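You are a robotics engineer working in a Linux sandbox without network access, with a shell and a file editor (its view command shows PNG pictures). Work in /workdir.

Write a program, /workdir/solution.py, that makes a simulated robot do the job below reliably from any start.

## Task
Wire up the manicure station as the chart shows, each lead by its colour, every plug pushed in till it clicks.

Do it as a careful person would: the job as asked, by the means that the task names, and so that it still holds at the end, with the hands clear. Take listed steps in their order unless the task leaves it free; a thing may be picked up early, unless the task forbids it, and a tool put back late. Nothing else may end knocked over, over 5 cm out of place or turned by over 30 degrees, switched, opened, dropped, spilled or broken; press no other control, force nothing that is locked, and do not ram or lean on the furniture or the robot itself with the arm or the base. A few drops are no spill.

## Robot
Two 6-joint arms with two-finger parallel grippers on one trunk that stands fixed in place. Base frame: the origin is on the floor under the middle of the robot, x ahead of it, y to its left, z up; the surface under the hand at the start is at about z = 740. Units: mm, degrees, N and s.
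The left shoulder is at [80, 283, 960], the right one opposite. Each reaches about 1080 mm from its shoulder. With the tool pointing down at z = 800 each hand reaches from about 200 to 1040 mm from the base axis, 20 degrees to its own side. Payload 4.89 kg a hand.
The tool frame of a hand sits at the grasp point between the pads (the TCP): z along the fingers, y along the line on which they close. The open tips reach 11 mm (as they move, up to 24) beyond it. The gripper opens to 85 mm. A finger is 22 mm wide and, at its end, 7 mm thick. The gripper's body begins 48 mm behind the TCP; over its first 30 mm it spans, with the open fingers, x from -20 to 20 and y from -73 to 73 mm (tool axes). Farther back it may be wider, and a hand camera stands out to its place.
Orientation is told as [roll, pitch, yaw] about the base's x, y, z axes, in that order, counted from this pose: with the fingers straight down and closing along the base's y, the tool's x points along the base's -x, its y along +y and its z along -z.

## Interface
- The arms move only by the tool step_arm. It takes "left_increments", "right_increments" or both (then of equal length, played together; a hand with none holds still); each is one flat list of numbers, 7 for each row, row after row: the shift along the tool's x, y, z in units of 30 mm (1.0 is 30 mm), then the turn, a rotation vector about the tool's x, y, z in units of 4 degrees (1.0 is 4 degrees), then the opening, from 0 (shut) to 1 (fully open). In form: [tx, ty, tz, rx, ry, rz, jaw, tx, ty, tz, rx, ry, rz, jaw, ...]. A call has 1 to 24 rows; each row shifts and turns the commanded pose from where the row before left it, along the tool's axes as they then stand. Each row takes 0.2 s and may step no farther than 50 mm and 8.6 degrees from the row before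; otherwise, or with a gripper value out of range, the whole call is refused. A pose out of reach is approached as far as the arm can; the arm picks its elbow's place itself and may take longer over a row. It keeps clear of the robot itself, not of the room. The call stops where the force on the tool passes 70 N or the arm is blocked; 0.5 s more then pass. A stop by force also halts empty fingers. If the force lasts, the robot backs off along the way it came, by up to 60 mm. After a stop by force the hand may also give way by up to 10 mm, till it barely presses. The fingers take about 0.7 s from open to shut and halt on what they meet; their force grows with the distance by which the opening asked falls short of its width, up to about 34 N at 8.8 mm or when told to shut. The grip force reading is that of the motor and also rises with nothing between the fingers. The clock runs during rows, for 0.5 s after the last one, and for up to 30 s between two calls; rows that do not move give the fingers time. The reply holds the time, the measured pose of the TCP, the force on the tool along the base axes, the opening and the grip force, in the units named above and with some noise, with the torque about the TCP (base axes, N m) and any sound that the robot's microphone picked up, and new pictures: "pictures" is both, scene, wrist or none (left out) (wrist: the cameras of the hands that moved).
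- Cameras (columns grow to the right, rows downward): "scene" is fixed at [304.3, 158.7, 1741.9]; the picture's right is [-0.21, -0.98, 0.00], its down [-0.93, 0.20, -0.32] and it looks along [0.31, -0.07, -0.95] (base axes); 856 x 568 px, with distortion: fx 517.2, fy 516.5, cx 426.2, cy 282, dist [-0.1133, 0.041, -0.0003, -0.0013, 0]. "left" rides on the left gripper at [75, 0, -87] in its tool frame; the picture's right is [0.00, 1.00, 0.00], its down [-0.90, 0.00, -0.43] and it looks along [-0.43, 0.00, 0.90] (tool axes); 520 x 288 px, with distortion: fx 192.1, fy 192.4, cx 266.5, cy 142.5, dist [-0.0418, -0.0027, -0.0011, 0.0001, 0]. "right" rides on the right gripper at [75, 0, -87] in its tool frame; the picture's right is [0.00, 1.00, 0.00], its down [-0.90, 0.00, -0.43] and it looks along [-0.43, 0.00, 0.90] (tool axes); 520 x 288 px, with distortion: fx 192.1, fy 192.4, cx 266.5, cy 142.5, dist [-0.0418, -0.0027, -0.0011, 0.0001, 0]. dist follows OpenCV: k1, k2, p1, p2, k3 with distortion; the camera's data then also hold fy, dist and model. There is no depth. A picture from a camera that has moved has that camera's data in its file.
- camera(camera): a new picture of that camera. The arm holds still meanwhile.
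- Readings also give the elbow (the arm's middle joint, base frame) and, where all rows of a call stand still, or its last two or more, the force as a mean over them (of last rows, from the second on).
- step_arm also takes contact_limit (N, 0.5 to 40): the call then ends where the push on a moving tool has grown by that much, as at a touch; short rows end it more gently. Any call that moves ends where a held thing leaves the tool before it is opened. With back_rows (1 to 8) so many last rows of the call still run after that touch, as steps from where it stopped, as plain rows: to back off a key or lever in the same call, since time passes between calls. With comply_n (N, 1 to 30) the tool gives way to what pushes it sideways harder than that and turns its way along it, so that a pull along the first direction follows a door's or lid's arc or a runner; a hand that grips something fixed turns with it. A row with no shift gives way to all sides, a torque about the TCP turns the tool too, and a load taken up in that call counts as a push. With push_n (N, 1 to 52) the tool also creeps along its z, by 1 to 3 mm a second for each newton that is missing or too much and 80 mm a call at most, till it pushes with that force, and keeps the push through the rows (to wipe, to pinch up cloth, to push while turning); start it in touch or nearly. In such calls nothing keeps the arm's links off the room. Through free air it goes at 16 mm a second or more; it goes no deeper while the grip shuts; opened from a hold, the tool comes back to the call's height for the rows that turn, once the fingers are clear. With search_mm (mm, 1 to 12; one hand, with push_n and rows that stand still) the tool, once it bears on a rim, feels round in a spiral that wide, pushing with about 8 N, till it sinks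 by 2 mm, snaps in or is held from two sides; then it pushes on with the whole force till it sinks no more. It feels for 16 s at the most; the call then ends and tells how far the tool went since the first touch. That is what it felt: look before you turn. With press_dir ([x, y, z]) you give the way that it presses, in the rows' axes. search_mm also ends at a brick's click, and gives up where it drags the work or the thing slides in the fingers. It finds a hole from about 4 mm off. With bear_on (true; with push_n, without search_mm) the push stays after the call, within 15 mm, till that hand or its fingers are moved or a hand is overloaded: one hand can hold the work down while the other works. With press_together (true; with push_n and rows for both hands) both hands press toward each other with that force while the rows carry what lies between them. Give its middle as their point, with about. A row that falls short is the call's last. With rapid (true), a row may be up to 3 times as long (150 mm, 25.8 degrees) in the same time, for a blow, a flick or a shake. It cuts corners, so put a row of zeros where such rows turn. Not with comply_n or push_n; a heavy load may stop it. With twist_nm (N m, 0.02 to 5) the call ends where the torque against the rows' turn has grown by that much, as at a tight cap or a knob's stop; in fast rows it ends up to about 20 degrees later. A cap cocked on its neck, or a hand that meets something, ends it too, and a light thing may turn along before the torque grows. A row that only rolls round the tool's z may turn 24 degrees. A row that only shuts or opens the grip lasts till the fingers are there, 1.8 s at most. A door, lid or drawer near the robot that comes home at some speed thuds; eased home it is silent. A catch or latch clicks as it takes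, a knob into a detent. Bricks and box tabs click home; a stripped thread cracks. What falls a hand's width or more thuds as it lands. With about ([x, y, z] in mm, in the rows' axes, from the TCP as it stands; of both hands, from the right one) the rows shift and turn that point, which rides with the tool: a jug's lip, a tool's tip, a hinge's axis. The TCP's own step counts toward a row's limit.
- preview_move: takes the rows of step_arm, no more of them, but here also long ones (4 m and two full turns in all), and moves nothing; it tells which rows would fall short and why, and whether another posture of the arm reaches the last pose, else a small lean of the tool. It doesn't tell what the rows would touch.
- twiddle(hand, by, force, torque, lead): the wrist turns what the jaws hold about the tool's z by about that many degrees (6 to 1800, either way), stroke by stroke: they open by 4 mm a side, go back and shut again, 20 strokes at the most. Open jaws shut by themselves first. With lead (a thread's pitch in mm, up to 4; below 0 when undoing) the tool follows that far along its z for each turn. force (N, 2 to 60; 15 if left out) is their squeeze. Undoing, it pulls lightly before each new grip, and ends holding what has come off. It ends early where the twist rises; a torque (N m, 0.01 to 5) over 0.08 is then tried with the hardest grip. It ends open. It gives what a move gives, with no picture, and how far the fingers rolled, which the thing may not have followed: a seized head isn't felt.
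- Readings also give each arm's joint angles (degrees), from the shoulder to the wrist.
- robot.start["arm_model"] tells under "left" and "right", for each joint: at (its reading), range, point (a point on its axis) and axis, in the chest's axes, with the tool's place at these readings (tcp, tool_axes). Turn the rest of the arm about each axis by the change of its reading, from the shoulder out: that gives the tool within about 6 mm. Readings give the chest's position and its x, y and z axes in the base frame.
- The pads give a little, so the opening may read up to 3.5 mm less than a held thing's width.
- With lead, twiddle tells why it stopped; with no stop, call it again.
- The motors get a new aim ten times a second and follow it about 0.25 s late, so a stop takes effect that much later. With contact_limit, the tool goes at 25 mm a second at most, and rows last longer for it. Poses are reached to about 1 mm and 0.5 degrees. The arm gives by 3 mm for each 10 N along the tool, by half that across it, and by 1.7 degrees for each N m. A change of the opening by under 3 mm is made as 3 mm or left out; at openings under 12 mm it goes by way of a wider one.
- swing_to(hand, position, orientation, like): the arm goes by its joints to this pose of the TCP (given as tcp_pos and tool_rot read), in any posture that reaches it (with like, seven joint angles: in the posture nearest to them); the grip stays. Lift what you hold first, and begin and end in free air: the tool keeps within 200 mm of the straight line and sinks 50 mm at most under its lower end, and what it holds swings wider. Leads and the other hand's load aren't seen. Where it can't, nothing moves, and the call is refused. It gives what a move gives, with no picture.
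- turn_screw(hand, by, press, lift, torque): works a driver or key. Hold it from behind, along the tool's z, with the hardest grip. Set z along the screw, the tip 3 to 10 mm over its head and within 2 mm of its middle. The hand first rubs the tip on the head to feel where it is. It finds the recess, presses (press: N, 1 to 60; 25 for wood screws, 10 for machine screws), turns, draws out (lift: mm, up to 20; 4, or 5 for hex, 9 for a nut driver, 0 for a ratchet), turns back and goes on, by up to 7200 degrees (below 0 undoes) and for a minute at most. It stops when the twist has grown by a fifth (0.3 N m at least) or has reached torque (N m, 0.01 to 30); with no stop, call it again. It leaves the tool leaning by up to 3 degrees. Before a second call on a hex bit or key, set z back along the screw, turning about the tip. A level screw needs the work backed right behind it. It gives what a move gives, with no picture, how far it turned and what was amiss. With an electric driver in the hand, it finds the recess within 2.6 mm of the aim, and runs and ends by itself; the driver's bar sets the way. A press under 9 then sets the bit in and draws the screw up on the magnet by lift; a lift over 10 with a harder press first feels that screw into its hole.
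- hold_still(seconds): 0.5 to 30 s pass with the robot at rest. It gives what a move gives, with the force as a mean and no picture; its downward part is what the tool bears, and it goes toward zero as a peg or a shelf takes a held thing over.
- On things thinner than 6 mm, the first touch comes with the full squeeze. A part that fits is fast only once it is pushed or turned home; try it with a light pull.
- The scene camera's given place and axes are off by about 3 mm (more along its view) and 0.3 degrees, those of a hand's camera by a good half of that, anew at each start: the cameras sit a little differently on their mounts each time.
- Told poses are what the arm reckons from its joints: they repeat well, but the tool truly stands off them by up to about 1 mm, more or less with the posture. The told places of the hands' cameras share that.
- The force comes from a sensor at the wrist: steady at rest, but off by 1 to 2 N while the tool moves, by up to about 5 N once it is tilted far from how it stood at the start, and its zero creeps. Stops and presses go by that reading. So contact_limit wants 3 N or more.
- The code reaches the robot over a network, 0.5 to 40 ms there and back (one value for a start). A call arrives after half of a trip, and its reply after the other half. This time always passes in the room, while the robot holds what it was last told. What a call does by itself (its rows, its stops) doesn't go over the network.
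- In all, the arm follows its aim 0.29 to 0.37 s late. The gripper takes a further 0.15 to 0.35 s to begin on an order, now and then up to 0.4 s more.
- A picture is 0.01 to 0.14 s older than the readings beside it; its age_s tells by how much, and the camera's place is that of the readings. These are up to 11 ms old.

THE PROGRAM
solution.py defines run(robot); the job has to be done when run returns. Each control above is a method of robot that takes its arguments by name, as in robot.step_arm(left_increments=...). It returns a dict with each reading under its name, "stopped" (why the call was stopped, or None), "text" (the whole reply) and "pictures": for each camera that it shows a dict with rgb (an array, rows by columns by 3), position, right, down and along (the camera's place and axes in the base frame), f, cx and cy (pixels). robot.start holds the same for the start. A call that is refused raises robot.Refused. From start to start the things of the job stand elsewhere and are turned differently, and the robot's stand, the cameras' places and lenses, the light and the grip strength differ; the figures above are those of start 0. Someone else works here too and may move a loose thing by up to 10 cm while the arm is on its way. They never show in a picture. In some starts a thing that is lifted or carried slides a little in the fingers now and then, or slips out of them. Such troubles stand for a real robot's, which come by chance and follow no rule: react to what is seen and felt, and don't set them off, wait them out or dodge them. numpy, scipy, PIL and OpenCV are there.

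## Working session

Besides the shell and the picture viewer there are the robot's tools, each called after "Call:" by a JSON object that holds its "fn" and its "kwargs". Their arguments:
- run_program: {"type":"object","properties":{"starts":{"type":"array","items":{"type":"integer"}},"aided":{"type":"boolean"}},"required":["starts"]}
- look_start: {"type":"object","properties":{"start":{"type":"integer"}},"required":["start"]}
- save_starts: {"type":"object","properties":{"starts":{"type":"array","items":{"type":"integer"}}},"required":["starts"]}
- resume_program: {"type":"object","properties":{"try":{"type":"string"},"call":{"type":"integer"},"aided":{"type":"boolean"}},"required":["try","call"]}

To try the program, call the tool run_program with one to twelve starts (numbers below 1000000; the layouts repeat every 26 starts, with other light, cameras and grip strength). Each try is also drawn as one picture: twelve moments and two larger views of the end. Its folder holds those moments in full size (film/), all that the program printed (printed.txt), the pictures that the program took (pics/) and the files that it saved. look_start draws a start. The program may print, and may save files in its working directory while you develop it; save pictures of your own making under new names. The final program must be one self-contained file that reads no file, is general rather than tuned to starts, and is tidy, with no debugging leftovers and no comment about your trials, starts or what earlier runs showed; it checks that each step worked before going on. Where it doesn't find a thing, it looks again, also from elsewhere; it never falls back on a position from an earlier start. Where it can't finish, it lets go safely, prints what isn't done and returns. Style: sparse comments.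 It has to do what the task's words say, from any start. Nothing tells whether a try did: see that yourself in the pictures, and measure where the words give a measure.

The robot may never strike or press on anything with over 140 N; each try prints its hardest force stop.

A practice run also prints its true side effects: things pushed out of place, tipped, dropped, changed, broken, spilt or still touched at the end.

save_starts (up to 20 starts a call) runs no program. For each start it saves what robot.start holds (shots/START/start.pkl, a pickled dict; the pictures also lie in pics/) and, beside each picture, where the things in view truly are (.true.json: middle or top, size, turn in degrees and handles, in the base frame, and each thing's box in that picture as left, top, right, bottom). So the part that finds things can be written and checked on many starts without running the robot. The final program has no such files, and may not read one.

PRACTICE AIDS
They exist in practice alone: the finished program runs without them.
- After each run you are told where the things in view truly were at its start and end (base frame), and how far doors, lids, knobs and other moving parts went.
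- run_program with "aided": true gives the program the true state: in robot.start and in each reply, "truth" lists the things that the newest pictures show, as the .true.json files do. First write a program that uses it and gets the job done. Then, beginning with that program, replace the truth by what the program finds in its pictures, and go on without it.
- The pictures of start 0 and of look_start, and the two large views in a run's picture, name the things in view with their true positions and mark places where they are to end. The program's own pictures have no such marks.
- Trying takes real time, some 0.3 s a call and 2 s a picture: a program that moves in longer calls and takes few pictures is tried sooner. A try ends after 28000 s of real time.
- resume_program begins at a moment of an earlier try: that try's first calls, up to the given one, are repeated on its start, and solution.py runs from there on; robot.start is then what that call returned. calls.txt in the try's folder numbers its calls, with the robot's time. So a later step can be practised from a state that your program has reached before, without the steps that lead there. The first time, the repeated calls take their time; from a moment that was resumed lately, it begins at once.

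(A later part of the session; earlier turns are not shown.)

```bash
cd /workdir && wc -l src/*.py && cat src/a_geom.py src/b_devices.py
```

```text
  189 src/a_geom.py
   76 src/b_devices.py
   85 src/c_faces.py
  154 src/d_plugs.py
   92 src/e_arm.py
  131 src/f_grips.py
  390 src/g_task.py
   31 src/z_debug.py
 1148 total
"""Wire up the manicure station: five leads, ten plugs, each pushed in till it clicks."""
from collections import Counter, namedtuple
from dataclasses import dataclass
from functools import cached_property

import cv2
import numpy as np
from scipy import ndimage, optimize
from scipy.spatial.transform import Rotation

TABLE = 740.0
UP = np.array([0.0, 0.0, 1.0])
FINGERS_DOWN = np.diag([-1.0, 1.0, -1.0])
FULL_OPENING = 85.0
PAD_HALF = 11.0

# log(red/green) and log(blue/green) of each lead, against the table's colour
LEAD_TINTS = {"purple": (0.42, 0.87), "yellow": (0.15, -1.2), "green": (-0.79, -0.36),
              "red": (1.14, 0.17), "blue": (-0.48, 0.72)}


def heading(yaw):
    return np.array([np.cos(np.radians(yaw)), np.sin(np.radians(yaw)), 0.0])


def frame(yaw):
    """Rows: ahead, left and up for something that points along yaw."""
    return np.array([heading(yaw), heading(yaw + 90), UP])


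def orientation(roll, pitch, yaw):
    return Rotation.from_euler("xyz", [roll, pitch, yaw], degrees=True).as_matrix() @ FINGERS_DOWN


def wrap(angle):
    return (angle + 180) % 360 - 180


def lattice(xs, ys, zs):
    return np.stack(np.meshgrid(xs, ys, zs, indexing="ij"), -1).astype(float)


def corners(xs, ys, zs):
    return lattice(xs, ys, zs).reshape(-1, 3)


def tip_reach(opening):
    """How far the finger tips stand beyond the TCP."""
    return np.sqrt(57.0 ** 2 - (opening / 2 - 5) ** 2) - 32.6


@dataclass
class Pose:
    """A place and a heading, with how well they matched the pictures."""
    place: np.ndarray
    yaw: float
    score: float = 0.0

    def at(self, points):
        return self.place + np.asarray(points) @ frame(self.yaw)

    def local(self, points):
        return (np.asarray(points) - self.place) @ frame(self.yaw).T


class View:
    """A picture together with the camera that took it."""

    def __init__(self, picture, tcp=None, tool=None, opening=FULL_OPENING, shift=(0, 0, 0)):
        self.rgb = np.asarray(picture["rgb"], np.float32)
        self.axes = np.array([picture[k] for k in ("right", "down", "along")], float)
        self.position = np.asarray(picture["position"], float) + np.asarray(shift) @ self.axes
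        self.focal = np.array([picture["f"], picture.get("fy", picture["f"])])
        self.centre = np.array([picture["cx"], picture["cy"]]) - 0.5
        self.dist = np.asarray(picture.get("dist", np.zeros(5)), float)
        self.tcp, self.tool, self.opening = tcp, tool, opening
        self.grey = self.rgb.mean(2)
        self.clear = self._clear_of_gripper()
        colour = (cv2.GaussianBlur(self.rgb, (0, 0), 0.65) + 2) / self._table_colour()
        self.tint = np.log(colour[..., [0, 2]] / colour[..., [1]]).astype(np.float32)
        self.light = colour.mean(2).astype(np.float32)

    @cached_property
    def leads(self):
        """For each colour, how far each pixel's tint goes from the table's toward it: about 1 on that lead."""
        images = {}
        for colour, (red, blue) in LEAD_TINTS.items():
            size = red ** 2 + blue ** 2
            along, across = self.tint @ [red, blue] / size, np.abs(self.tint @ [-blue, red]) / size
            images[colour] = np.clip(along - 2.5 * np.maximum(across - 0.1 - 0.15 * along, 0), 0, 1).astype(np.float32)
        return images

    def other_leads(self, colour):
        return np.max([image for other, image in self.leads.items() if other != colour], 0)

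    @cached_property
    def uncovered(self):
        leads = ndimage.binary_opening(self.other_leads(None) > 0.5)
        return self.clear * ~ndimage.binary_dilation(leads, iterations=2)

    def project(self, points):
        q = (np.asarray(points) - self.position) @ self.axes.T
        depth = np.maximum(q[..., 2], 1.0)
        x, y = np.clip(q[..., 0] / depth, -1.9, 1.9), np.clip(q[..., 1] / depth, -1.2, 1.2)
        k1, k2, p1, p2, k3 = self.dist
        r = x * x + y * y
        radial = 1 + r * (k1 + r * (k2 + r * k3))
        u = x * radial + 2 * p1 * x * y + p2 * (r + 2 * x * x)
        v = y * radial + p1 * (r + 2 * y * y) + 2 * p2 * x * y
        return np.stack([u, v], -1) * self.focal + self.centre

    def from_tool(self, points):
        return self.tcp + np.asarray(points) @ self.tool.T

    def sample(self, image, points):
        return read_pixels(image, self.project(points))

    def _clear_of_gripper(self):
        clear = np.ones(self.grey.shape, np.uint8)
        if self.tcp is not None:
            half, tip = self.opening / 2, tip_reach(self.opening)
            for side in (-1, 1):
                pad = np.vstack([corners((-11, 11), (half, half + 7), (tip, tip - 38)),
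                                 corners((-11, 11), (half + 15,), (tip - 10, tip - 38))])
                link = np.vstack([corners((-14, 14), (half + 5, half + 30), (tip - 38,)),
                                  corners((-14, 16), (7 + half * 0.2, 56 + half * 0.3), (-66,))])
                palm = corners((-17, 18), (0, 28), (-58, -70))
                for part in (pad, link, palm):
                    outline = self.project(self.from_tool(part * [1, side, 1]))
                    cv2.fillConvexPoly(clear, cv2.convexHull(outline.round().astype(np.int32)), 0)
            clear = cv2.erode(clear, np.ones((3, 3), np.uint8))
        return clear.astype(np.float32)

    def _table_colour(self):
        """The commonest light, slightly warm colour: the table top."""
        pixels = cv2.blur(self.rgb, (5, 5))[::3, ::3][self.clear[::3, ::3] > 0] + 1
        pixels = pixels[pixels.mean(1) > 0.55 * np.percentile(pixels.mean(1), 90)]
        tint = np.log(pixels[:, [0, 2]] / pixels[:, [1]])
        counts, *edges = np.histogram2d(*tint.T, bins=(40, 50), range=((-0.2, 0.3), (-0.55, 0.05)))
        peak = np.unravel_index(ndimage.gaussian_filter(counts, 1.5).argmax(), counts.shape)
        near = np.linalg.norm(tint - [e[i] + 0.006 for e, i in zip(edges, peak)], axis=1) < 0.05
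        return np.median(pixels[near] if near.any() else pixels, 0)


def read_pixels(image, pixels):
    flat = np.asarray(pixels, np.float32).reshape(-1, 2)
    grid = np.zeros((-(-len(flat) // 512) * 512, 2), np.float32)
    grid[:len(flat)] = flat
    values = cv2.remap(image, grid.reshape(-1, 512, 2), None, cv2.INTER_LINEAR)
    return values.reshape(len(grid), -1)[:len(flat)].reshape(pixels.shape[:-1] + image.shape[2:])


def finger_edges(view):
    """Points on the outline of the open pads, in the tool frame, with their edge's direction."""
    half = view.opening / 2
    edges = (((-11, half, -18), (-11, half, 6), 10),
             ((-5, half - 0.3, 10.5), (6, half - 0.3, 10.5), 7),
             ((11, half + 0.8, 9.3), (11, half + 3, 9.3), 5))
    for side in (-1, 1):
        for start, end, count in edges:
            start, end = np.array(start) * [1, side, 1], np.array(end) * [1, side, 1]
            for share in np.linspace(0, 1, count):
                yield start + share * (end - start), end - start


def camera_shift(views):
    """Where a hand camera truly sits, in its own axes, from the outline of the open fingers."""
    steps = np.arange(-9, 9.1, 0.25)
    rows = []
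    for view in views:
        for point, direction in finger_edges(view):
            place = view.from_tool(point)
            pixel = view.project(place)
            tangent = view.project(view.from_tool(point + 0.01 * direction)) - pixel
            normal = np.array([tangent[1], -tangent[0]]) / np.linalg.norm(tangent)
            inside = view.project(view.from_tool([0, np.sign(point[1]) * (view.opening / 2 + 3), -10]))
            normal *= np.sign(normal @ (pixel - inside))
            slope = ndimage.gaussian_filter1d(read_pixels(view.grey, pixel + np.outer(steps, normal)), 3, order=1)
            peak = np.argmax(slope)
            if 4 <= peak < len(steps) - 4 and slope[peak] > 0.02 * np.percentile(view.grey[::8, ::8], 70):
                top = np.maximum(slope[peak - 4:peak + 5] - 0.6 * slope[peak], 0)
                moves = [normal @ (view.project(place - axis) - pixel) for axis in view.axes]
                rows.append(moves + [top @ steps[peak - 4:peak + 5] / top.sum()])
    if len(rows) < 20:
        return np.zeros(3)
    rows = np.array(rows)
    fit = optimize.least_squares(lambda s: np.append(rows[:, :3] @ s - rows[:, 3], s / 5), np.zeros(3),
                                 loss="soft_l1", f_scale=0.25)
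    return fit.x
SOCKET_Z = TABLE + 30
LABEL_HEIGHT = 45.0
DEPTH = 110.0

# tint: log(red/green) and log(blue/green) against the table; light: range of brightness against the table
Kind = namedtuple("Kind", "width height depth tint light sockets")
KINDS = {
    "curing lamp": Kind(140, 76, 110, (-0.02, 0.10), (0.55, 3.0), ((-47.5, "POWER"),)),
    "ring light": Kind(70, 55, 110, (-0.02, 0.09), (0.0, 0.42), ((0, "POWER"),)),
    "power hub": Kind(165, 55, 110, (-0.02, 0.18), (0.24, 0.8), ((60, "LAMP"), (20, "LIGHT"), (-20, "SHAKER"), (-60, "DRILL"))),
    "polish shaker": Kind(74, 56, 110, (-0.4, 0.05), (0.4, 3.0), ((0, "POWER"),)),
    "drill unit": Kind(118, 60, 110, (0.19, 0.11), (0.5, 3.0), ((28, "POWER"), (-28, "PEDAL"))),
    "foot pedal": Kind(70, 55, 50, (-0.02, 0.09), (0.0, 0.5), ((0, "SIGNAL"),)),
}


def likeness(view, kind):
    tint, light = (cv2.medianBlur(image, 5) for image in (view.tint, view.light))
    spread = (0.07 + 0.15 * abs(kind.tint[0]), 0.065)
    hue = np.exp(-0.5 * (((tint - kind.tint) / spread) ** 2).sum(2))
    low, high = kind.light
    return (hue * np.clip((light - low) / 0.1 + 0.5, 0, 1) * np.clip((high - light) / 0.1 + 0.5, 0, 1)).astype(np.float32)


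def plan_map(views, images, points):
    """The images' values at these points, the nearer views counting more."""
    total, weight = 0, 1e-3
    for view, image in zip(views, images):
        seen = view.sample(view.clear, points) * (300 / np.linalg.norm(points - view.position, axis=-1)) ** 4
        total, weight = total + seen * view.sample(image, points), weight + seen
    return (total / weight).astype(np.float32)


def device_candidates(views, kind, cell=3.0):
    """Places where something of this colour and size stands; a pose is the foot of its front's middle."""
    xs, ys = np.arange(600, 1200, cell), np.arange(-620, 660, cell)
    plane = lattice(xs, ys, TABLE)[:, :, 0]
    matches = [likeness(view, kind) for view in views]
    foot, top = (plan_map(views, matches, plane + UP * height) for height in (0, kind.height))
    offsets = np.arange(-50, 51) * cell
    yaws = np.arange(-21, 22, 3)
    scores = []
    for yaw in yaws:
        local = lattice(offsets, offsets, 0)[:, :, 0] @ frame(yaw).T
        ahead, aside = local[..., 0], np.abs(local[..., 1]) - kind.width / 2

        def mean_over(image, start, end, beside=False):
            part = (ahead >= start) & (ahead < end) & ((aside >= 0) & (aside < 12) if beside else aside < 0)
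            return cv2.filter2D(image, -1, (part / part.sum()).astype(np.float32), borderType=cv2.BORDER_CONSTANT)

        scores.append(mean_over(top, 0, kind.depth) - 0.7 * mean_over(top, 0, kind.depth, True)
                      - 0.3 * mean_over(top, DEPTH, DEPTH + 15)
                      + 0.5 * (mean_over(foot, 0, 25) - mean_over(foot, -20, 0)))
    best, turn = np.max(scores, 0), np.argmax(scores, 0)
    peaks = np.argwhere((best == ndimage.maximum_filter(best, 25)) & (best > 0.15))
    found = [Pose(np.array([xs[i], ys[j], TABLE]), float(yaws[turn[i, j]]), float(best[i, j])) for i, j in peaks]
    return sorted(found, key=lambda pose: -pose.score)[:4]


def find_devices(views):
    """The best choice of candidates that keeps the devices in their order, from left to right."""
    rows = [((), 0.0)]
    for name, kind in KINDS.items():
        candidates = device_candidates(views, kind)
        longer = list(rows)
        for chosen, score in rows:
            for pose in candidates:
                if all(apart(KINDS[other], placed, kind, pose) for other, placed in chosen):
                    longer.append((chosen + ((name, pose),), score + pose.score))
        rows = sorted(longer, key=lambda row: -row[1])[:40]
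    return dict(rows[0][0])


def apart(left_kind, left, right_kind, right):
    ahead, aside = abs(left.place[0] - right.place[0]), left.place[1] - right.place[1]
    return aside > (left_kind.width + right_kind.width) / 2 - 12 or (aside > -30 and ahead > DEPTH - 10)
```

```bash
cd /workdir && cat src/c_faces.py src/d_plugs.py
```

```text
PRINT_PROUD = 1.8
WINDOW_ASIDE = np.arange(18.0, -18.5, -1)
WINDOW_UP = np.arange(51.0, 19.5, -1)


def socket_pattern(label, dark):
    """A socket under its label as it shows on a dark or a light front."""
    fine = 4
    canvas = np.zeros((len(WINDOW_UP) * fine, len(WINDOW_ASIDE) * fine), np.float32)
    text = np.zeros((80, 400), np.uint8)
    cv2.putText(text, label, (10, 60), cv2.FONT_HERSHEY_SIMPLEX, 1.8, 1, 7)
    text = text[ndimage.find_objects(text)[0]].astype(np.float32)
    width, height = 122, 2 * round(min(7.5, 34 / len(label)) * fine / 2)
    top, left = int((WINDOW_UP[0] + 0.5 - LABEL_HEIGHT) * fine) - height // 2, (canvas.shape[1] - width) // 2
    canvas[top:top + height, left:left + width] = cv2.resize(text, (width, height), interpolation=cv2.INTER_AREA)
    canvas *= 1.0 if dark else -0.5
    rows, columns = np.indices(canvas.shape) / fine + 0.5 / fine - 0.5
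    radius = np.hypot(rows - (WINDOW_UP[0] + TABLE - SOCKET_Z), columns - WINDOW_ASIDE[0])
    canvas[radius < 4.0] = 0.6 if dark else 0.0
    canvas[radius < 3.2] = -0.5 if dark else -1.2
    pattern = cv2.resize(canvas, None, fx=1 / fine, fy=1 / fine, interpolation=cv2.INTER_AREA)
    return cv2.GaussianBlur(pattern, (0, 0), 0.8)


def peak_offset(values, index):
    if not 0 < index < len(values) - 1:
        return 0.0
    before, top, after = values[index - 1:index + 2]
    return float(np.clip(0.5 * (before - after) / min(before - 2 * top + after, -1e-9), -0.5, 0.5))


def match_front(views, kind, guess, ahead, aside):
    """Slide a front's labels and sockets over the pictures, up to so far ahead and aside."""
    aheads, asides = np.arange(-ahead, ahead + 0.5), np.arange(aside, -aside - 0.5, -1)
    strip_aside = np.arange(aside + WINDOW_ASIDE[0], -aside - WINDOW_ASIDE[0] - 0.5, -1)
    grid = lattice(aheads, strip_aside, WINDOW_UP).swapaxes(1, 2)
    both, in_picture, in_pattern = np.zeros((3, len(aheads), len(asides)))
    whole = 0
    for view in views:
        usable = view.uncovered
        shade = np.log(view.grey + 3)
        shade -= cv2.GaussianBlur(shade * usable, (0, 0), 8) / (cv2.GaussianBlur(usable, (0, 0), 8) + 1e-3)
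        for offset, label in kind.sockets:
            pattern = socket_pattern(label, kind.light[1] < 1)
            points = guess.at(grid + [-PRINT_PROUD, offset, 0])
            seen, image = view.sample(usable, points), view.sample(shade, points)

            def total(strips, kernel=np.ones_like(pattern)):
                return np.array([cv2.matchTemplate(strip, kernel, cv2.TM_CCORR)[0] for strip in strips])

            count, image_sum, pattern_sum = total(seen) + 1e-3, total(seen * image), total(seen, pattern)
            both += total(seen * image, pattern) - image_sum * pattern_sum / count
            in_picture += total(seen * image ** 2) - image_sum ** 2 / count
            in_pattern += total(seen, pattern ** 2) - pattern_sum ** 2 / count
            whole = max(whole, pattern.var() * pattern.size)
    scores = both / np.sqrt(np.maximum(in_picture, 0.5) * np.maximum(in_pattern, 0.5 * whole))
    i, j = np.unravel_index(scores.argmax(), scores.shape)
    shift = [aheads[i] + peak_offset(scores[:, j], i), asides[j] - peak_offset(scores[i], j), 0]
    return Pose(guess.at(shift), guess.yaw, float(scores[i, j]))


def turn_front(views, kind, pose, span):
    """Turn a front about its sockets till its lower edge shows sharpest."""
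    pivot = np.array([0, np.mean([offset for offset, _ in kind.sockets]), 0])
    strip = lattice(0, np.arange(-kind.width / 2 + 5, kind.width / 2 - 4), np.arange(-7, 8, 0.5))[0].swapaxes(0, 1)
    yaws = pose.yaw + np.arange(-span, span + 0.5)
    poses = [Pose(pose.at(pivot) - pivot @ frame(yaw), yaw, pose.score) for yaw in yaws]
    sharpness = np.zeros(len(yaws))
    for view in views:
        usable, shade = view.uncovered, np.log(view.rgb + 3)
        for i, turned in enumerate(poses):
            points = turned.at(strip)
            seen = view.sample(usable, points).min(0)
            steps = np.einsum("rck,c->rk", np.diff(view.sample(shade, points), axis=0), seen) / len(seen)
            sharpness[i] += (steps ** 2).sum()
    i = sharpness.argmax()
    yaw = yaws[i] + peak_offset(sharpness, i)
    return Pose(pose.at(pivot) - pivot @ frame(yaw), float(yaw), pose.score)


def fit_front(views, kind, guess, reach=16, span=14):
    pose = match_front(views, kind, guess, reach, reach)
    for turn in (span, 3):
        pose = match_front(views, kind, turn_front(views, kind, pose, turn), 4, 4)
    return pose
PLUG_HALF = 6.5
BODY_HALF = 14.0
PLUG_Z = TABLE + PLUG_HALF
CABLE_Z = TABLE + 2.0
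PINS = {"purple": 10.0, "yellow": 10.0, "green": 10.0, "red": 10.0, "blue": 30.0}
BODY = np.vstack([corners((-x, x), (-y, y), (-z, z)) for x, y, z in ((14, 4.8, 4.8), (12.3, 6.5, 4.8), (12.3, 4.8, 6.5))])
SLEEVE = np.vstack([corners((-BODY_HALF,), (-3, 3), (-3, 3)), corners((-BODY_HALF - 11,), (-2, 2), (-2, 2))])
TAIL = np.vstack([SLEEVE, corners((-BODY_HALF - 19,), (-2, 2), (-3, 1))])


def distance_outside(pixels, outline):
    """Signed distance from each pixel to the convex hull of the outline's points."""
    hull = outline[cv2.convexHull(outline.astype(np.float32), returnPoints=False)[:, 0]]
    edges = np.roll(hull, -1, 0) - hull
    normals = np.stack([edges[:, 1], -edges[:, 0]], 1) / (np.linalg.norm(edges, axis=1, keepdims=True) + 1e-9)
    return (pixels @ normals.T - (hull * normals).sum(1)).max(-1)


class Silhouette:
    """One lead's colour in one picture, within a margin round the pose that its plug is thought to have."""

    def __init__(self, view, colour, pose, margin, held=False):
        self.view = view
        own = view.leads[colour]
        pixels = np.indices(own.shape)[::-1].transpose(1, 2, 0).astype(float)
        outline = view.project(pose.at(np.vstack([BODY, SLEEVE])))
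        scale = view.focal[0] / max((pose.place - view.position) @ view.axes[2], 1.0)
        near = (distance_outside(pixels, outline) < margin * scale + 1) & (held | (view.clear > 0))
        near &= ~ndimage.binary_dilation(view.other_leads(colour) > np.maximum(own, 0.4))
        near &= distance_outside(pixels, view.project(pose.at(corners((-BODY_HALF - 10, -60), (-7, 7), (-7, 3))))) > 0
        level = np.percentile(own[near], 93) if near.any() else 1.0
        self.pixels = pixels[near]
        self.values = np.clip((own[near] / max(level, 0.5) - 0.15) / 0.7, 0, 1)
        self.area = self.values.sum()

    def misfit(self, to_world):
        outside = np.minimum(*(distance_outside(self.pixels, self.view.project(to_world(part)))
                               for part in (BODY, SLEEVE)))
        return np.clip(0.5 - outside / 3, 0, 1) - self.values


def minimise(misfit, start):
    """Least squares in millimetres and degrees, with slopes taken over a fifth of one."""
    def slopes(values):
        return np.stack([misfit(values + step) - misfit(values - step) for step in 0.1 * np.eye(len(start))], 1) / 0.2

    return optimize.least_squares(misfit, np.array(start, float), slopes, max_nfev=20, xtol=1e-5, ftol=1e-4)


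def plug_candidates(view, colour, place):
    """Poses near a place at which a plug's body, its tail and the bare table round them suit the picture."""
    reach, size = 16, 38
    plane = place + lattice(*[np.arange(-reach - size, reach + size + 1)] * 2, 0)[:, :, 0]
    known = view.sample(view.clear * (view.other_leads(colour) < np.maximum(view.leads[colour], 0.4)), plane)
    own = view.sample(view.leads[colour], plane) * known
    own = np.clip(own / max(np.percentile(own, 99), 0.5), 0, 1) - 0.4 * known
    cells = lattice(*[np.arange(-size, size + 1)] * 2, 0)[:, :, 0, :2]
    slant = np.vstack([np.eye(2), (place - view.position)[:2] / (view.position[2] - place[2])])
    scores = []
    for yaw in range(0, 360, 10):
        body, tail = (distance_outside(cells, part @ frame(yaw) @ slant) for part in (BODY, TAIL))
        parts = (body < 0, (tail < 0) & (body > 2), (body > 1) & (body < 5) & (tail > 3))
        pattern = sum(weight * part / max(part.sum(), 1) for weight, part in zip((1, 0.4, -0.7), parts))
        scores.append(cv2.matchTemplate(own.astype(np.float32), pattern.astype(np.float32), cv2.TM_CCORR))
    scores = np.array(scores)
    best = ndimage.maximum_filter(scores, (9, 15, 15), mode=("wrap", "nearest", "nearest"))
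    peaks = sorted(np.argwhere((scores == best) & (scores > 0.3)), key=lambda peak: -scores[tuple(peak)])
    poses = [Pose(place + [i - reach, j - reach, 0], wrap(10.0 * k), float(scores[k, i, j])) for k, i, j in peaks[:4]]
    for pose in poses:
        pose.score += 0.3 * (np.mean([step.score for step in trace_cable(view, colour, pose, 10)]) - 0.7)
    return poses


def fit_plug(view, colour, guess):
    """Fit a plug lying on the table; its pose is the middle of its body and the way its pin points."""
    shape = Silhouette(view, colour, guess, 4)
    if shape.area < 10:
        return Pose(guess.place, guess.yaw)
    fit = minimise(lambda values: shape.misfit(Pose(np.array([*values[:2], PLUG_Z]), values[2]).at),
                   [*guess.place[:2], guess.yaw])
    match = 1 - 2 * fit.cost / shape.area
    return Pose(np.array([*fit.x[:2], PLUG_Z]), wrap(fit.x[2]), (match + guess.score) / 2)


def best_view(views, place):
    box = place + corners((-25, 0, 25), (-25, 0, 25), 0)
    return max(views, key=lambda view: view.sample(view.clear, box).mean() - np.linalg.norm(place - view.position) / 1000)


def find_plugs(views, colour, xs, ys):
    """The plugs of a colour that lie on the table between these bounds, best first."""
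    plane = lattice(np.arange(*xs, 2.0), np.arange(*ys, 2.0), PLUG_Z)[:, :, 0]
    mass = cv2.GaussianBlur(plan_map(views, [view.leads[colour] for view in views], plane), (0, 0), 2.5)
    peaks = np.argwhere((mass == ndimage.maximum_filter(mass, 9)) & (mass > 0.33))
    candidates = []
    for peak in sorted(peaks, key=lambda peak: -mass[tuple(peak)])[:6]:
        view = best_view(views, plane[tuple(peak)])
        candidates += [(pose, view) for pose in plug_candidates(view, colour, plane[tuple(peak)])]
    found = []
    for guess, view in sorted(candidates, key=lambda candidate: -candidate[0].score):
        if not any(overlap(guess, other) for other in found):
            found.append(fit_plug(view, colour, guess))
    return sorted((plug for plug in found if plug.score > 0.5), key=lambda plug: -plug.score)


def overlap(plug, other):
    ahead, aside, _ = other.local(plug.at(corners(np.arange(-12, 13, 3), (-4, 0, 4), 0))).T
    return ((ahead < BODY_HALF) & (ahead > -BODY_HALF - 8) & (np.abs(aside) < PLUG_HALF + 1)).mean() > 0.2


def pitched(points, angle):
    return np.asarray(points) @ Rotation.from_euler("y", -angle, degrees=True).as_matrix().T


def fit_held_plug(view, colour, meant):
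    """How far ahead of and above its meant pose a held plug sits, how far its pin tips up, and the match."""
    shape = Silhouette(view, colour, meant, 10, held=True)
    if shape.area < 100:
        return np.zeros(3), 0.0

    def misfit(guess):
        ahead, up, pitch, aside = guess
        outline = shape.misfit(lambda part: meant.at(pitched(part, pitch) + [ahead, aside, up]))
        return np.append(outline, guess * [0.25, 0.5, 0.12, 0.5])

    fit = minimise(misfit, np.zeros(4))
    return fit.x[:3], 1 - 2 * fit.cost / shape.area


def fit_seated_plug(view, colour, socket):
    """The gap between a socket and the body of the plug in it, and the match."""
    shape = Silhouette(view, colour, Pose(socket.at([-BODY_HALF - 3, 0, 0]), socket.yaw), 8)
    if shape.area < 15:
        return 0.0, 0.0
    fit = minimise(lambda guess: np.append(shape.misfit(lambda part: socket.at(part - [BODY_HALF + guess[0], guess[1], 0])),
                                           guess * 0.2), np.zeros(2))
    return fit.x[0], (1 - 2 * fit.cost / shape.area) * (abs(fit.x[1]) < 6)


def trace_cable(view, colour, plug, length=18):
    """Poses along the cable behind a plug, each heading toward the plug."""
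    place, yaw = plug.at([-BODY_HALF - 10, 0, -2]), plug.yaw
    turns = np.arange(-24, 25, 3)
    own = view.leads[colour] * view.clear
    trace = []
    for _ in range(length):
        lines = np.array([place - np.outer(np.arange(2, 16, 2), heading(yaw + turn)) for turn in turns])
        seen = view.sample(own, lines).mean(1)
        best = np.argmax(seen - 0.003 * np.abs(turns))
        yaw += turns[best]
        place = place - 6 * heading(yaw)
        place[2] = max(place[2] - 0.5, CABLE_Z)
        trace.append(Pose(place, wrap(yaw), float(seen[best])))
    return trace
```

```bash
cd /workdir && cat src/e_arm.py src/f_grips.py src/z_debug.py
```

```text
class Setback(Exception):
    """A step did not work as meant."""


class Arm:
    def __init__(self, robot, side):
        self.robot, self.side = robot, side
        self.outward = 1 if side == "left" else -1
        self.shift = np.zeros(3)
        self.heard = ""
        self.read(robot.start)
        self.aim, self.aim_tool, self.jaw = self.tcp, self.tool, min(self.opening / FULL_OPENING, 1.0)

    def read(self, reply):
        self.tcp = np.array(reply[self.side + "_tcp_pos"], float)
        self.tool = orientation(*reply[self.side + "_tool_rot"])
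        self.force = np.array(reply[self.side + "_wrist_force"], float)
        self.opening = reply[self.side + "_grip_width"]
        self.heard += str(reply.get("heard") or "")
        self.picture = (reply.get("pictures") or {}).get(self.side)

    def rows_needed(self, place, tool, step):
        turn = Rotation.from_matrix(self.aim_tool.T @ tool).magnitude()
        return max(1, int(np.ceil(max(np.linalg.norm(place - self.aim) / step, np.degrees(turn) / 8))))

    def rows_to(self, place, tool, count):
        """Rows that lead straight from the commanded pose to this one, which becomes the commanded pose."""
        turn = Rotation.from_matrix(self.aim_tool.T @ tool).as_rotvec() / count
        rows = []
        for i in range(count):
            axes = self.aim_tool @ Rotation.from_rotvec(turn * i).as_matrix()
            rows.append([*(axes.T @ (place - self.aim) / count / 30), *(np.degrees(turn) / 4), self.jaw])
        self.aim, self.aim_tool = np.array(place, float), tool
        return rows

    def move(self, place=None, tool=None, jaw=None, **options):
        if jaw is not None:
            self.jaw = float(jaw)
        goal = (self.aim if place is None else place, self.aim_tool if tool is None else tool)
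        return drive({self: goal}, **options)

    def travel(self, place=None, tool=None, jaw=None, **options):
        """A move through free air, which has to arrive."""
        place, tool = self.aim if place is None else place, self.aim_tool if tool is None else tool
        for slack in (1.6, 2.5, 4.0):
            stopped = self.move(place, tool, jaw, **options)
            if stopped:
                raise Setback(f"the {self.side} arm was stopped: {stopped}")
            turn = np.degrees(Rotation.from_matrix(self.tool.T @ tool).magnitude())
            if max(np.linalg.norm(self.tcp - place), 1.5 * turn) < slack:
                return
            self.aim, self.aim_tool = self.tcp, self.tool
        raise Setback(f"the {self.side} arm does not reach its aim")

    def settle(self, place, tool=None):
        self.travel(place, tool)
        for _ in range(2):
            if np.linalg.norm(place - self.tcp) > 0.7:
                self.move(self.aim + 0.8 * (place - self.tcp))

    def holds(self, low, high):
        return low < self.opening < high

    def look(self, place=None, tool=None, jaw=None, **options):
        self.travel(place, tool, jaw, rest=1, pictures="wrist", **options)
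        return self.view()

    def view(self):
        picture = self.picture or self.robot.camera(camera=self.side)["pictures"][self.side]
        return View(picture, self.tcp, self.tool, self.opening, self.shift)


def drive(goals, step=45.0, rest=0, pictures=None, **options):
    """Move one arm or both in straight lines; returns why the move was stopped, if it was."""
    count = max(arm.rows_needed(*goal, step) for arm, goal in goals.items())
    rows = {arm: arm.rows_to(*goal, count) + [[0] * 6 + [arm.jaw]] * rest for arm, goal in goals.items()}
    for first in range(0, count + rest, 24):
        call = {arm.side + "_increments": [float(x) for row in rows[arm][first:first + 24] for x in row]
                for arm in goals}
        if pictures and first + 24 >= count + rest:
            call["pictures"] = pictures
        try:
            reply = next(iter(goals)).robot.step_arm(**call, **options)
        except next(iter(goals)).robot.Refused as refusal:
            reply = dict(next(iter(goals)).robot.hold_still(seconds=0.5), stopped=str(refusal))
        for arm in goals:
            arm.read(reply)
            if reply["stopped"]:
                arm.aim, arm.aim_tool = arm.tcp, arm.tool
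        if reply["stopped"]:
            return reply["stopped"]
    return None
TILT = 15.0
GRIP_BACK = 4.0
TIP_GAP = 1.2
SHUT_REACH = 24.0


def tool_for(yaw, tilt=TILT):
    return orientation(0, -tilt, yaw)


def tcp_for(body, yaw):
    """Where the TCP stands while the tips hold a level plug whose body's middle is here."""
    lean = np.radians(TILT)
    beyond = SHUT_REACH - (PLUG_HALF - TIP_GAP - PAD_HALF * np.sin(lean)) / np.cos(lean)
    return body - GRIP_BACK * heading(yaw) - beyond * tool_for(yaw)[:, 2]


def hand_fits(devices, tcp, tool, opening):
    """Whether fingers, body and camera of a hand in this pose keep clear of the devices."""
    half = opening / 2
    parts = np.vstack([corners((-11, 11), np.outer((-1, 1), (half, half + 8)).ravel(), SHUT_REACH),
                       corners((-12, 12), (-half - 16, 0, half + 16), (12, -12)),
                       corners((-20, 20), (-half - 45, 0, half + 45), (-30, -60)),
                       corners((-45, 0, 45), (-45, 0, 45), (-80, -130, -180, -230)),
                       corners((55, 100), (-25, 0, 25), (-65, -110))])
    for name, pose in devices.items():
        kind = KINDS[name]
        ahead, aside, up = pose.local(tcp + parts @ tool.T).T
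        inside = (ahead > -3) & (np.abs(aside) < kind.width / 2 + 3) & (up < kind.height + 3)
        if name == "ring light":
            inside |= (ahead > -5) & (np.abs(aside) < 70) & (up > 110) & (up < 255)
        if name == "polish shaker":
            inside |= (ahead > 20) & (np.abs(aside) < 30) & (up < 88)
        if (inside & (ahead < DEPTH + 3)).any():
            return False
    return True


@dataclass
class Grip:
    """A way to take a lead: "body" is fit for plugging in, "loose" and "cable" only for laying it elsewhere."""
    kind: str
    tcp: np.ndarray
    yaw: float
    tilt: float
    opening: float
    cost: float

    @property
    def tool(self):
        return tool_for(self.yaw, self.tilt)


class Clutter:
    """What a picture shows round a plug besides the plug and its own cable's first stretch."""

    def __init__(self, view, colour, plug, front):
        self.view, self.plug = view, plug
        self.trace = trace_cable(view, colour, plug)
        self.others = view.other_leads(colour)
        own = np.zeros(self.others.shape, np.uint8)
        cv2.fillConvexPoly(own, cv2.convexHull(view.project(plug.at(BODY * 1.15)).round().astype(np.int32)), 1)
        line = view.project([plug.place] + [pose.place for pose in self.trace]).round().astype(np.int32)
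        scale = view.focal[0] / np.linalg.norm(plug.place - view.position)
        cv2.polylines(own, [line], False, 1, max(1, round(7 * scale)))
        self.image = np.maximum(self.others, view.leads[colour] * ~ndimage.binary_dilation(own, iterations=2))
        self.image *= view.clear
        self.heights = (2, 8, 14, 22, 30) if plug.place[0] > front - 110 else (2, 8, 14)

    def worst(self, image, points):
        return float(np.sort(self.view.sample(image, points).ravel())[-4])

    def under_fingers(self, pose, back, ahead, inner, opening):
        aside = np.arange(inner, opening / 2 + 9, 1.5)
        heights = TABLE - pose.place[2] + np.array(self.heights)
        return self.worst(self.image, pose.at(lattice(np.arange(back, ahead, 1.5), np.append(aside, -aside), heights)))

    def on_top(self, back, ahead):
        return self.worst(self.others, self.plug.at(lattice(np.arange(back, ahead), np.arange(-4, 5), PLUG_HALF - 1)))


def plan_grips(view, colour, plug, neighbours, devices, front, bold=False):
    """The ways to take this plug, best first, and how far it has to be drawn back from under other leads."""
    clutter = Clutter(view, colour, plug, front)
    covered = clutter.on_top(-BODY_HALF - 4, BODY_HALF) > 0.35
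    crossed = covered or clutter.on_top(BODY_HALF - 4, BODY_HALF + PINS[colour]) > 0.35
    beside = [plug.local(other.at(corners(np.arange(-22, 25, 2), (-6, 6), 0))) for other in neighbours]

    def blocked(middle, opening):
        return any(((np.abs(points[:, 0] - middle) < PAD_HALF + 2) & (np.abs(points[:, 1]) < opening / 2 + 10)).any()
                   for points in beside)

    grips = []
    for opening in (30, 21):
        crowding = clutter.under_fingers(plug, -GRIP_BACK - 13, BODY_HALF, 4, opening)
        cost = (30 - opening) / 20 + (1 if bold else 20) * (crowding > 0.3) * (1 + crowding)
        cost += 30 * (covered or blocked(-GRIP_BACK, opening))
        grips.append(Grip("body", tcp_for(plug.place, plug.yaw), plug.yaw, TILT, opening, cost))
    upright = plug.yaw if abs(plug.yaw) < 95 else wrap(plug.yaw + 180)
    for middle in (0, -8, 8, -14, 14):
        cost = 4 + abs(middle) / 8 + clutter.under_fingers(plug, middle - 12, middle + 13, 4, 21)
        cost += 12 * (clutter.on_top(middle - 15, middle + 16) > 0.35) + 15 * blocked(middle, 21) + 3 * covered
        grips.append(Grip("loose", plug.at([middle, 0, SHUT_REACH - 1.8]), upright, 0, 21, cost))
    for i, pose in enumerate(clutter.trace[2:], 2):
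        crowding = clutter.under_fingers(pose, -13, 14, 0, 15)
        cost = 6.5 + 0.2 * i + 12 * (crowding > 0.3) * (1 + crowding) + 30 * (pose.score < 0.3)
        yaw = pose.yaw if abs(pose.yaw) < 95 else wrap(pose.yaw + 180)
        grips.append(Grip("cable", np.array([*pose.place[:2], TABLE + SHUT_REACH + 0.6]), yaw, 0, 15, cost))
    grips = [grip for grip in grips if all(hand_fits(devices, grip.tcp + UP * z, grip.tool, grip.opening) for z in (0, 30, 60))]
    return sorted(grips, key=lambda grip: grip.cost), (PINS[colour] + 12 + 28 * covered) * crossed


def free_spot(views, colour, plug, neighbours, front, socket):
    """Another, bare place on the table for this plug, on its way to the socket if may be."""
    cell = 4.0
    plane = lattice(np.arange(front - 290, front - 20, cell), plug.place[1] + np.arange(-220, 220, cell), CABLE_Z)[:, :, 0]

    def distance(place):
        return np.linalg.norm(plane[..., :2] - place[:2], axis=-1)

    taken = plan_map(views, [view.leads[colour] for view in views], plane) > 0.2
    for pose in [plug] + trace_cable(best_view(views, plug.place), colour, plug):
        taken &= distance(pose.place) > (20 if pose is plug else 9)
    taken |= plan_map(views, [view.other_leads(colour) for view in views], plane) > 0.2
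    for other in neighbours:
        taken |= distance(other.place) < 20
    room = ndimage.minimum_filter1d(ndimage.distance_transform_edt(~taken) * cell, 7, axis=0)
    cost = distance(plug.place) + 0.7 * distance(socket) + 12 * np.maximum(34 - room, 0) + 150 * (distance(plug.place) < 35)
    cost += 1000 * ((plane[..., 0] < front - 215) | (plane[..., 0] > front - (75 if abs(plug.yaw) < 95 else 130)))
    best = plane[np.unravel_index(cost.argmin(), cost.shape)]
    return np.array([*best[:2], PLUG_Z])
import pickle as _pk, time as _time, traceback as _tb
np.set_printoptions(precision=1, suppress=True)
_LOG = open("log.txt", "w"); _N = [0, 0.0]; _T0 = _time.time()
Pose.__repr__ = lambda p: f"<{p.place[0]:.1f},{p.place[1]:.1f} {p.yaw:.1f} s{p.score:.2f}>"
def _note(self, *w):
    print(f"[{_N[0]} t{_N[1]:.0f}]", *w, file=_LOG, flush=True)
    if w[0] == "SETBACK": print(f"[{_N[0]}]", *w)
Station.note = _note
_view = Arm.view
def _v(self):
    v = _view(self); pic = self.picture
    if pic: _pk.dump(({k: x for k, x in pic.items()}, self.tcp, self.tool, self.opening, self.shift), open(f"v{_N[0]:03d}_{self.side}.pkl", "wb"))
    return v
Arm.view = _v
class _Robot:
    def __init__(s, r): s._r = r
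    def __getattr__(s, k):
        f = getattr(s._r, k)
        if k in ("start", "Refused"): return f
        def g(**kw):
            _N[0] += 1; o = f(**kw); _N[1] = o.get("time", _N[1])
            if o.get("stopped"): _note(None, "stopped", o["stopped"][:110])
            if o.get("heard"): _note(None, "heard", o["heard"])
            if o.get("truth"): _pk.dump(o["truth"], open(f"t{_N[0]:03d}.pkl", "wb"))
            return o
        return g
_run = run
def run(robot):
    try: _run(_Robot(robot))
    except Exception: _tb.print_exc(); print(_tb.format_exc(), file=_LOG, flush=True)
    print("calls", _N[0], "sim", _N[1], "real", round(_time.time() - _T0))
```

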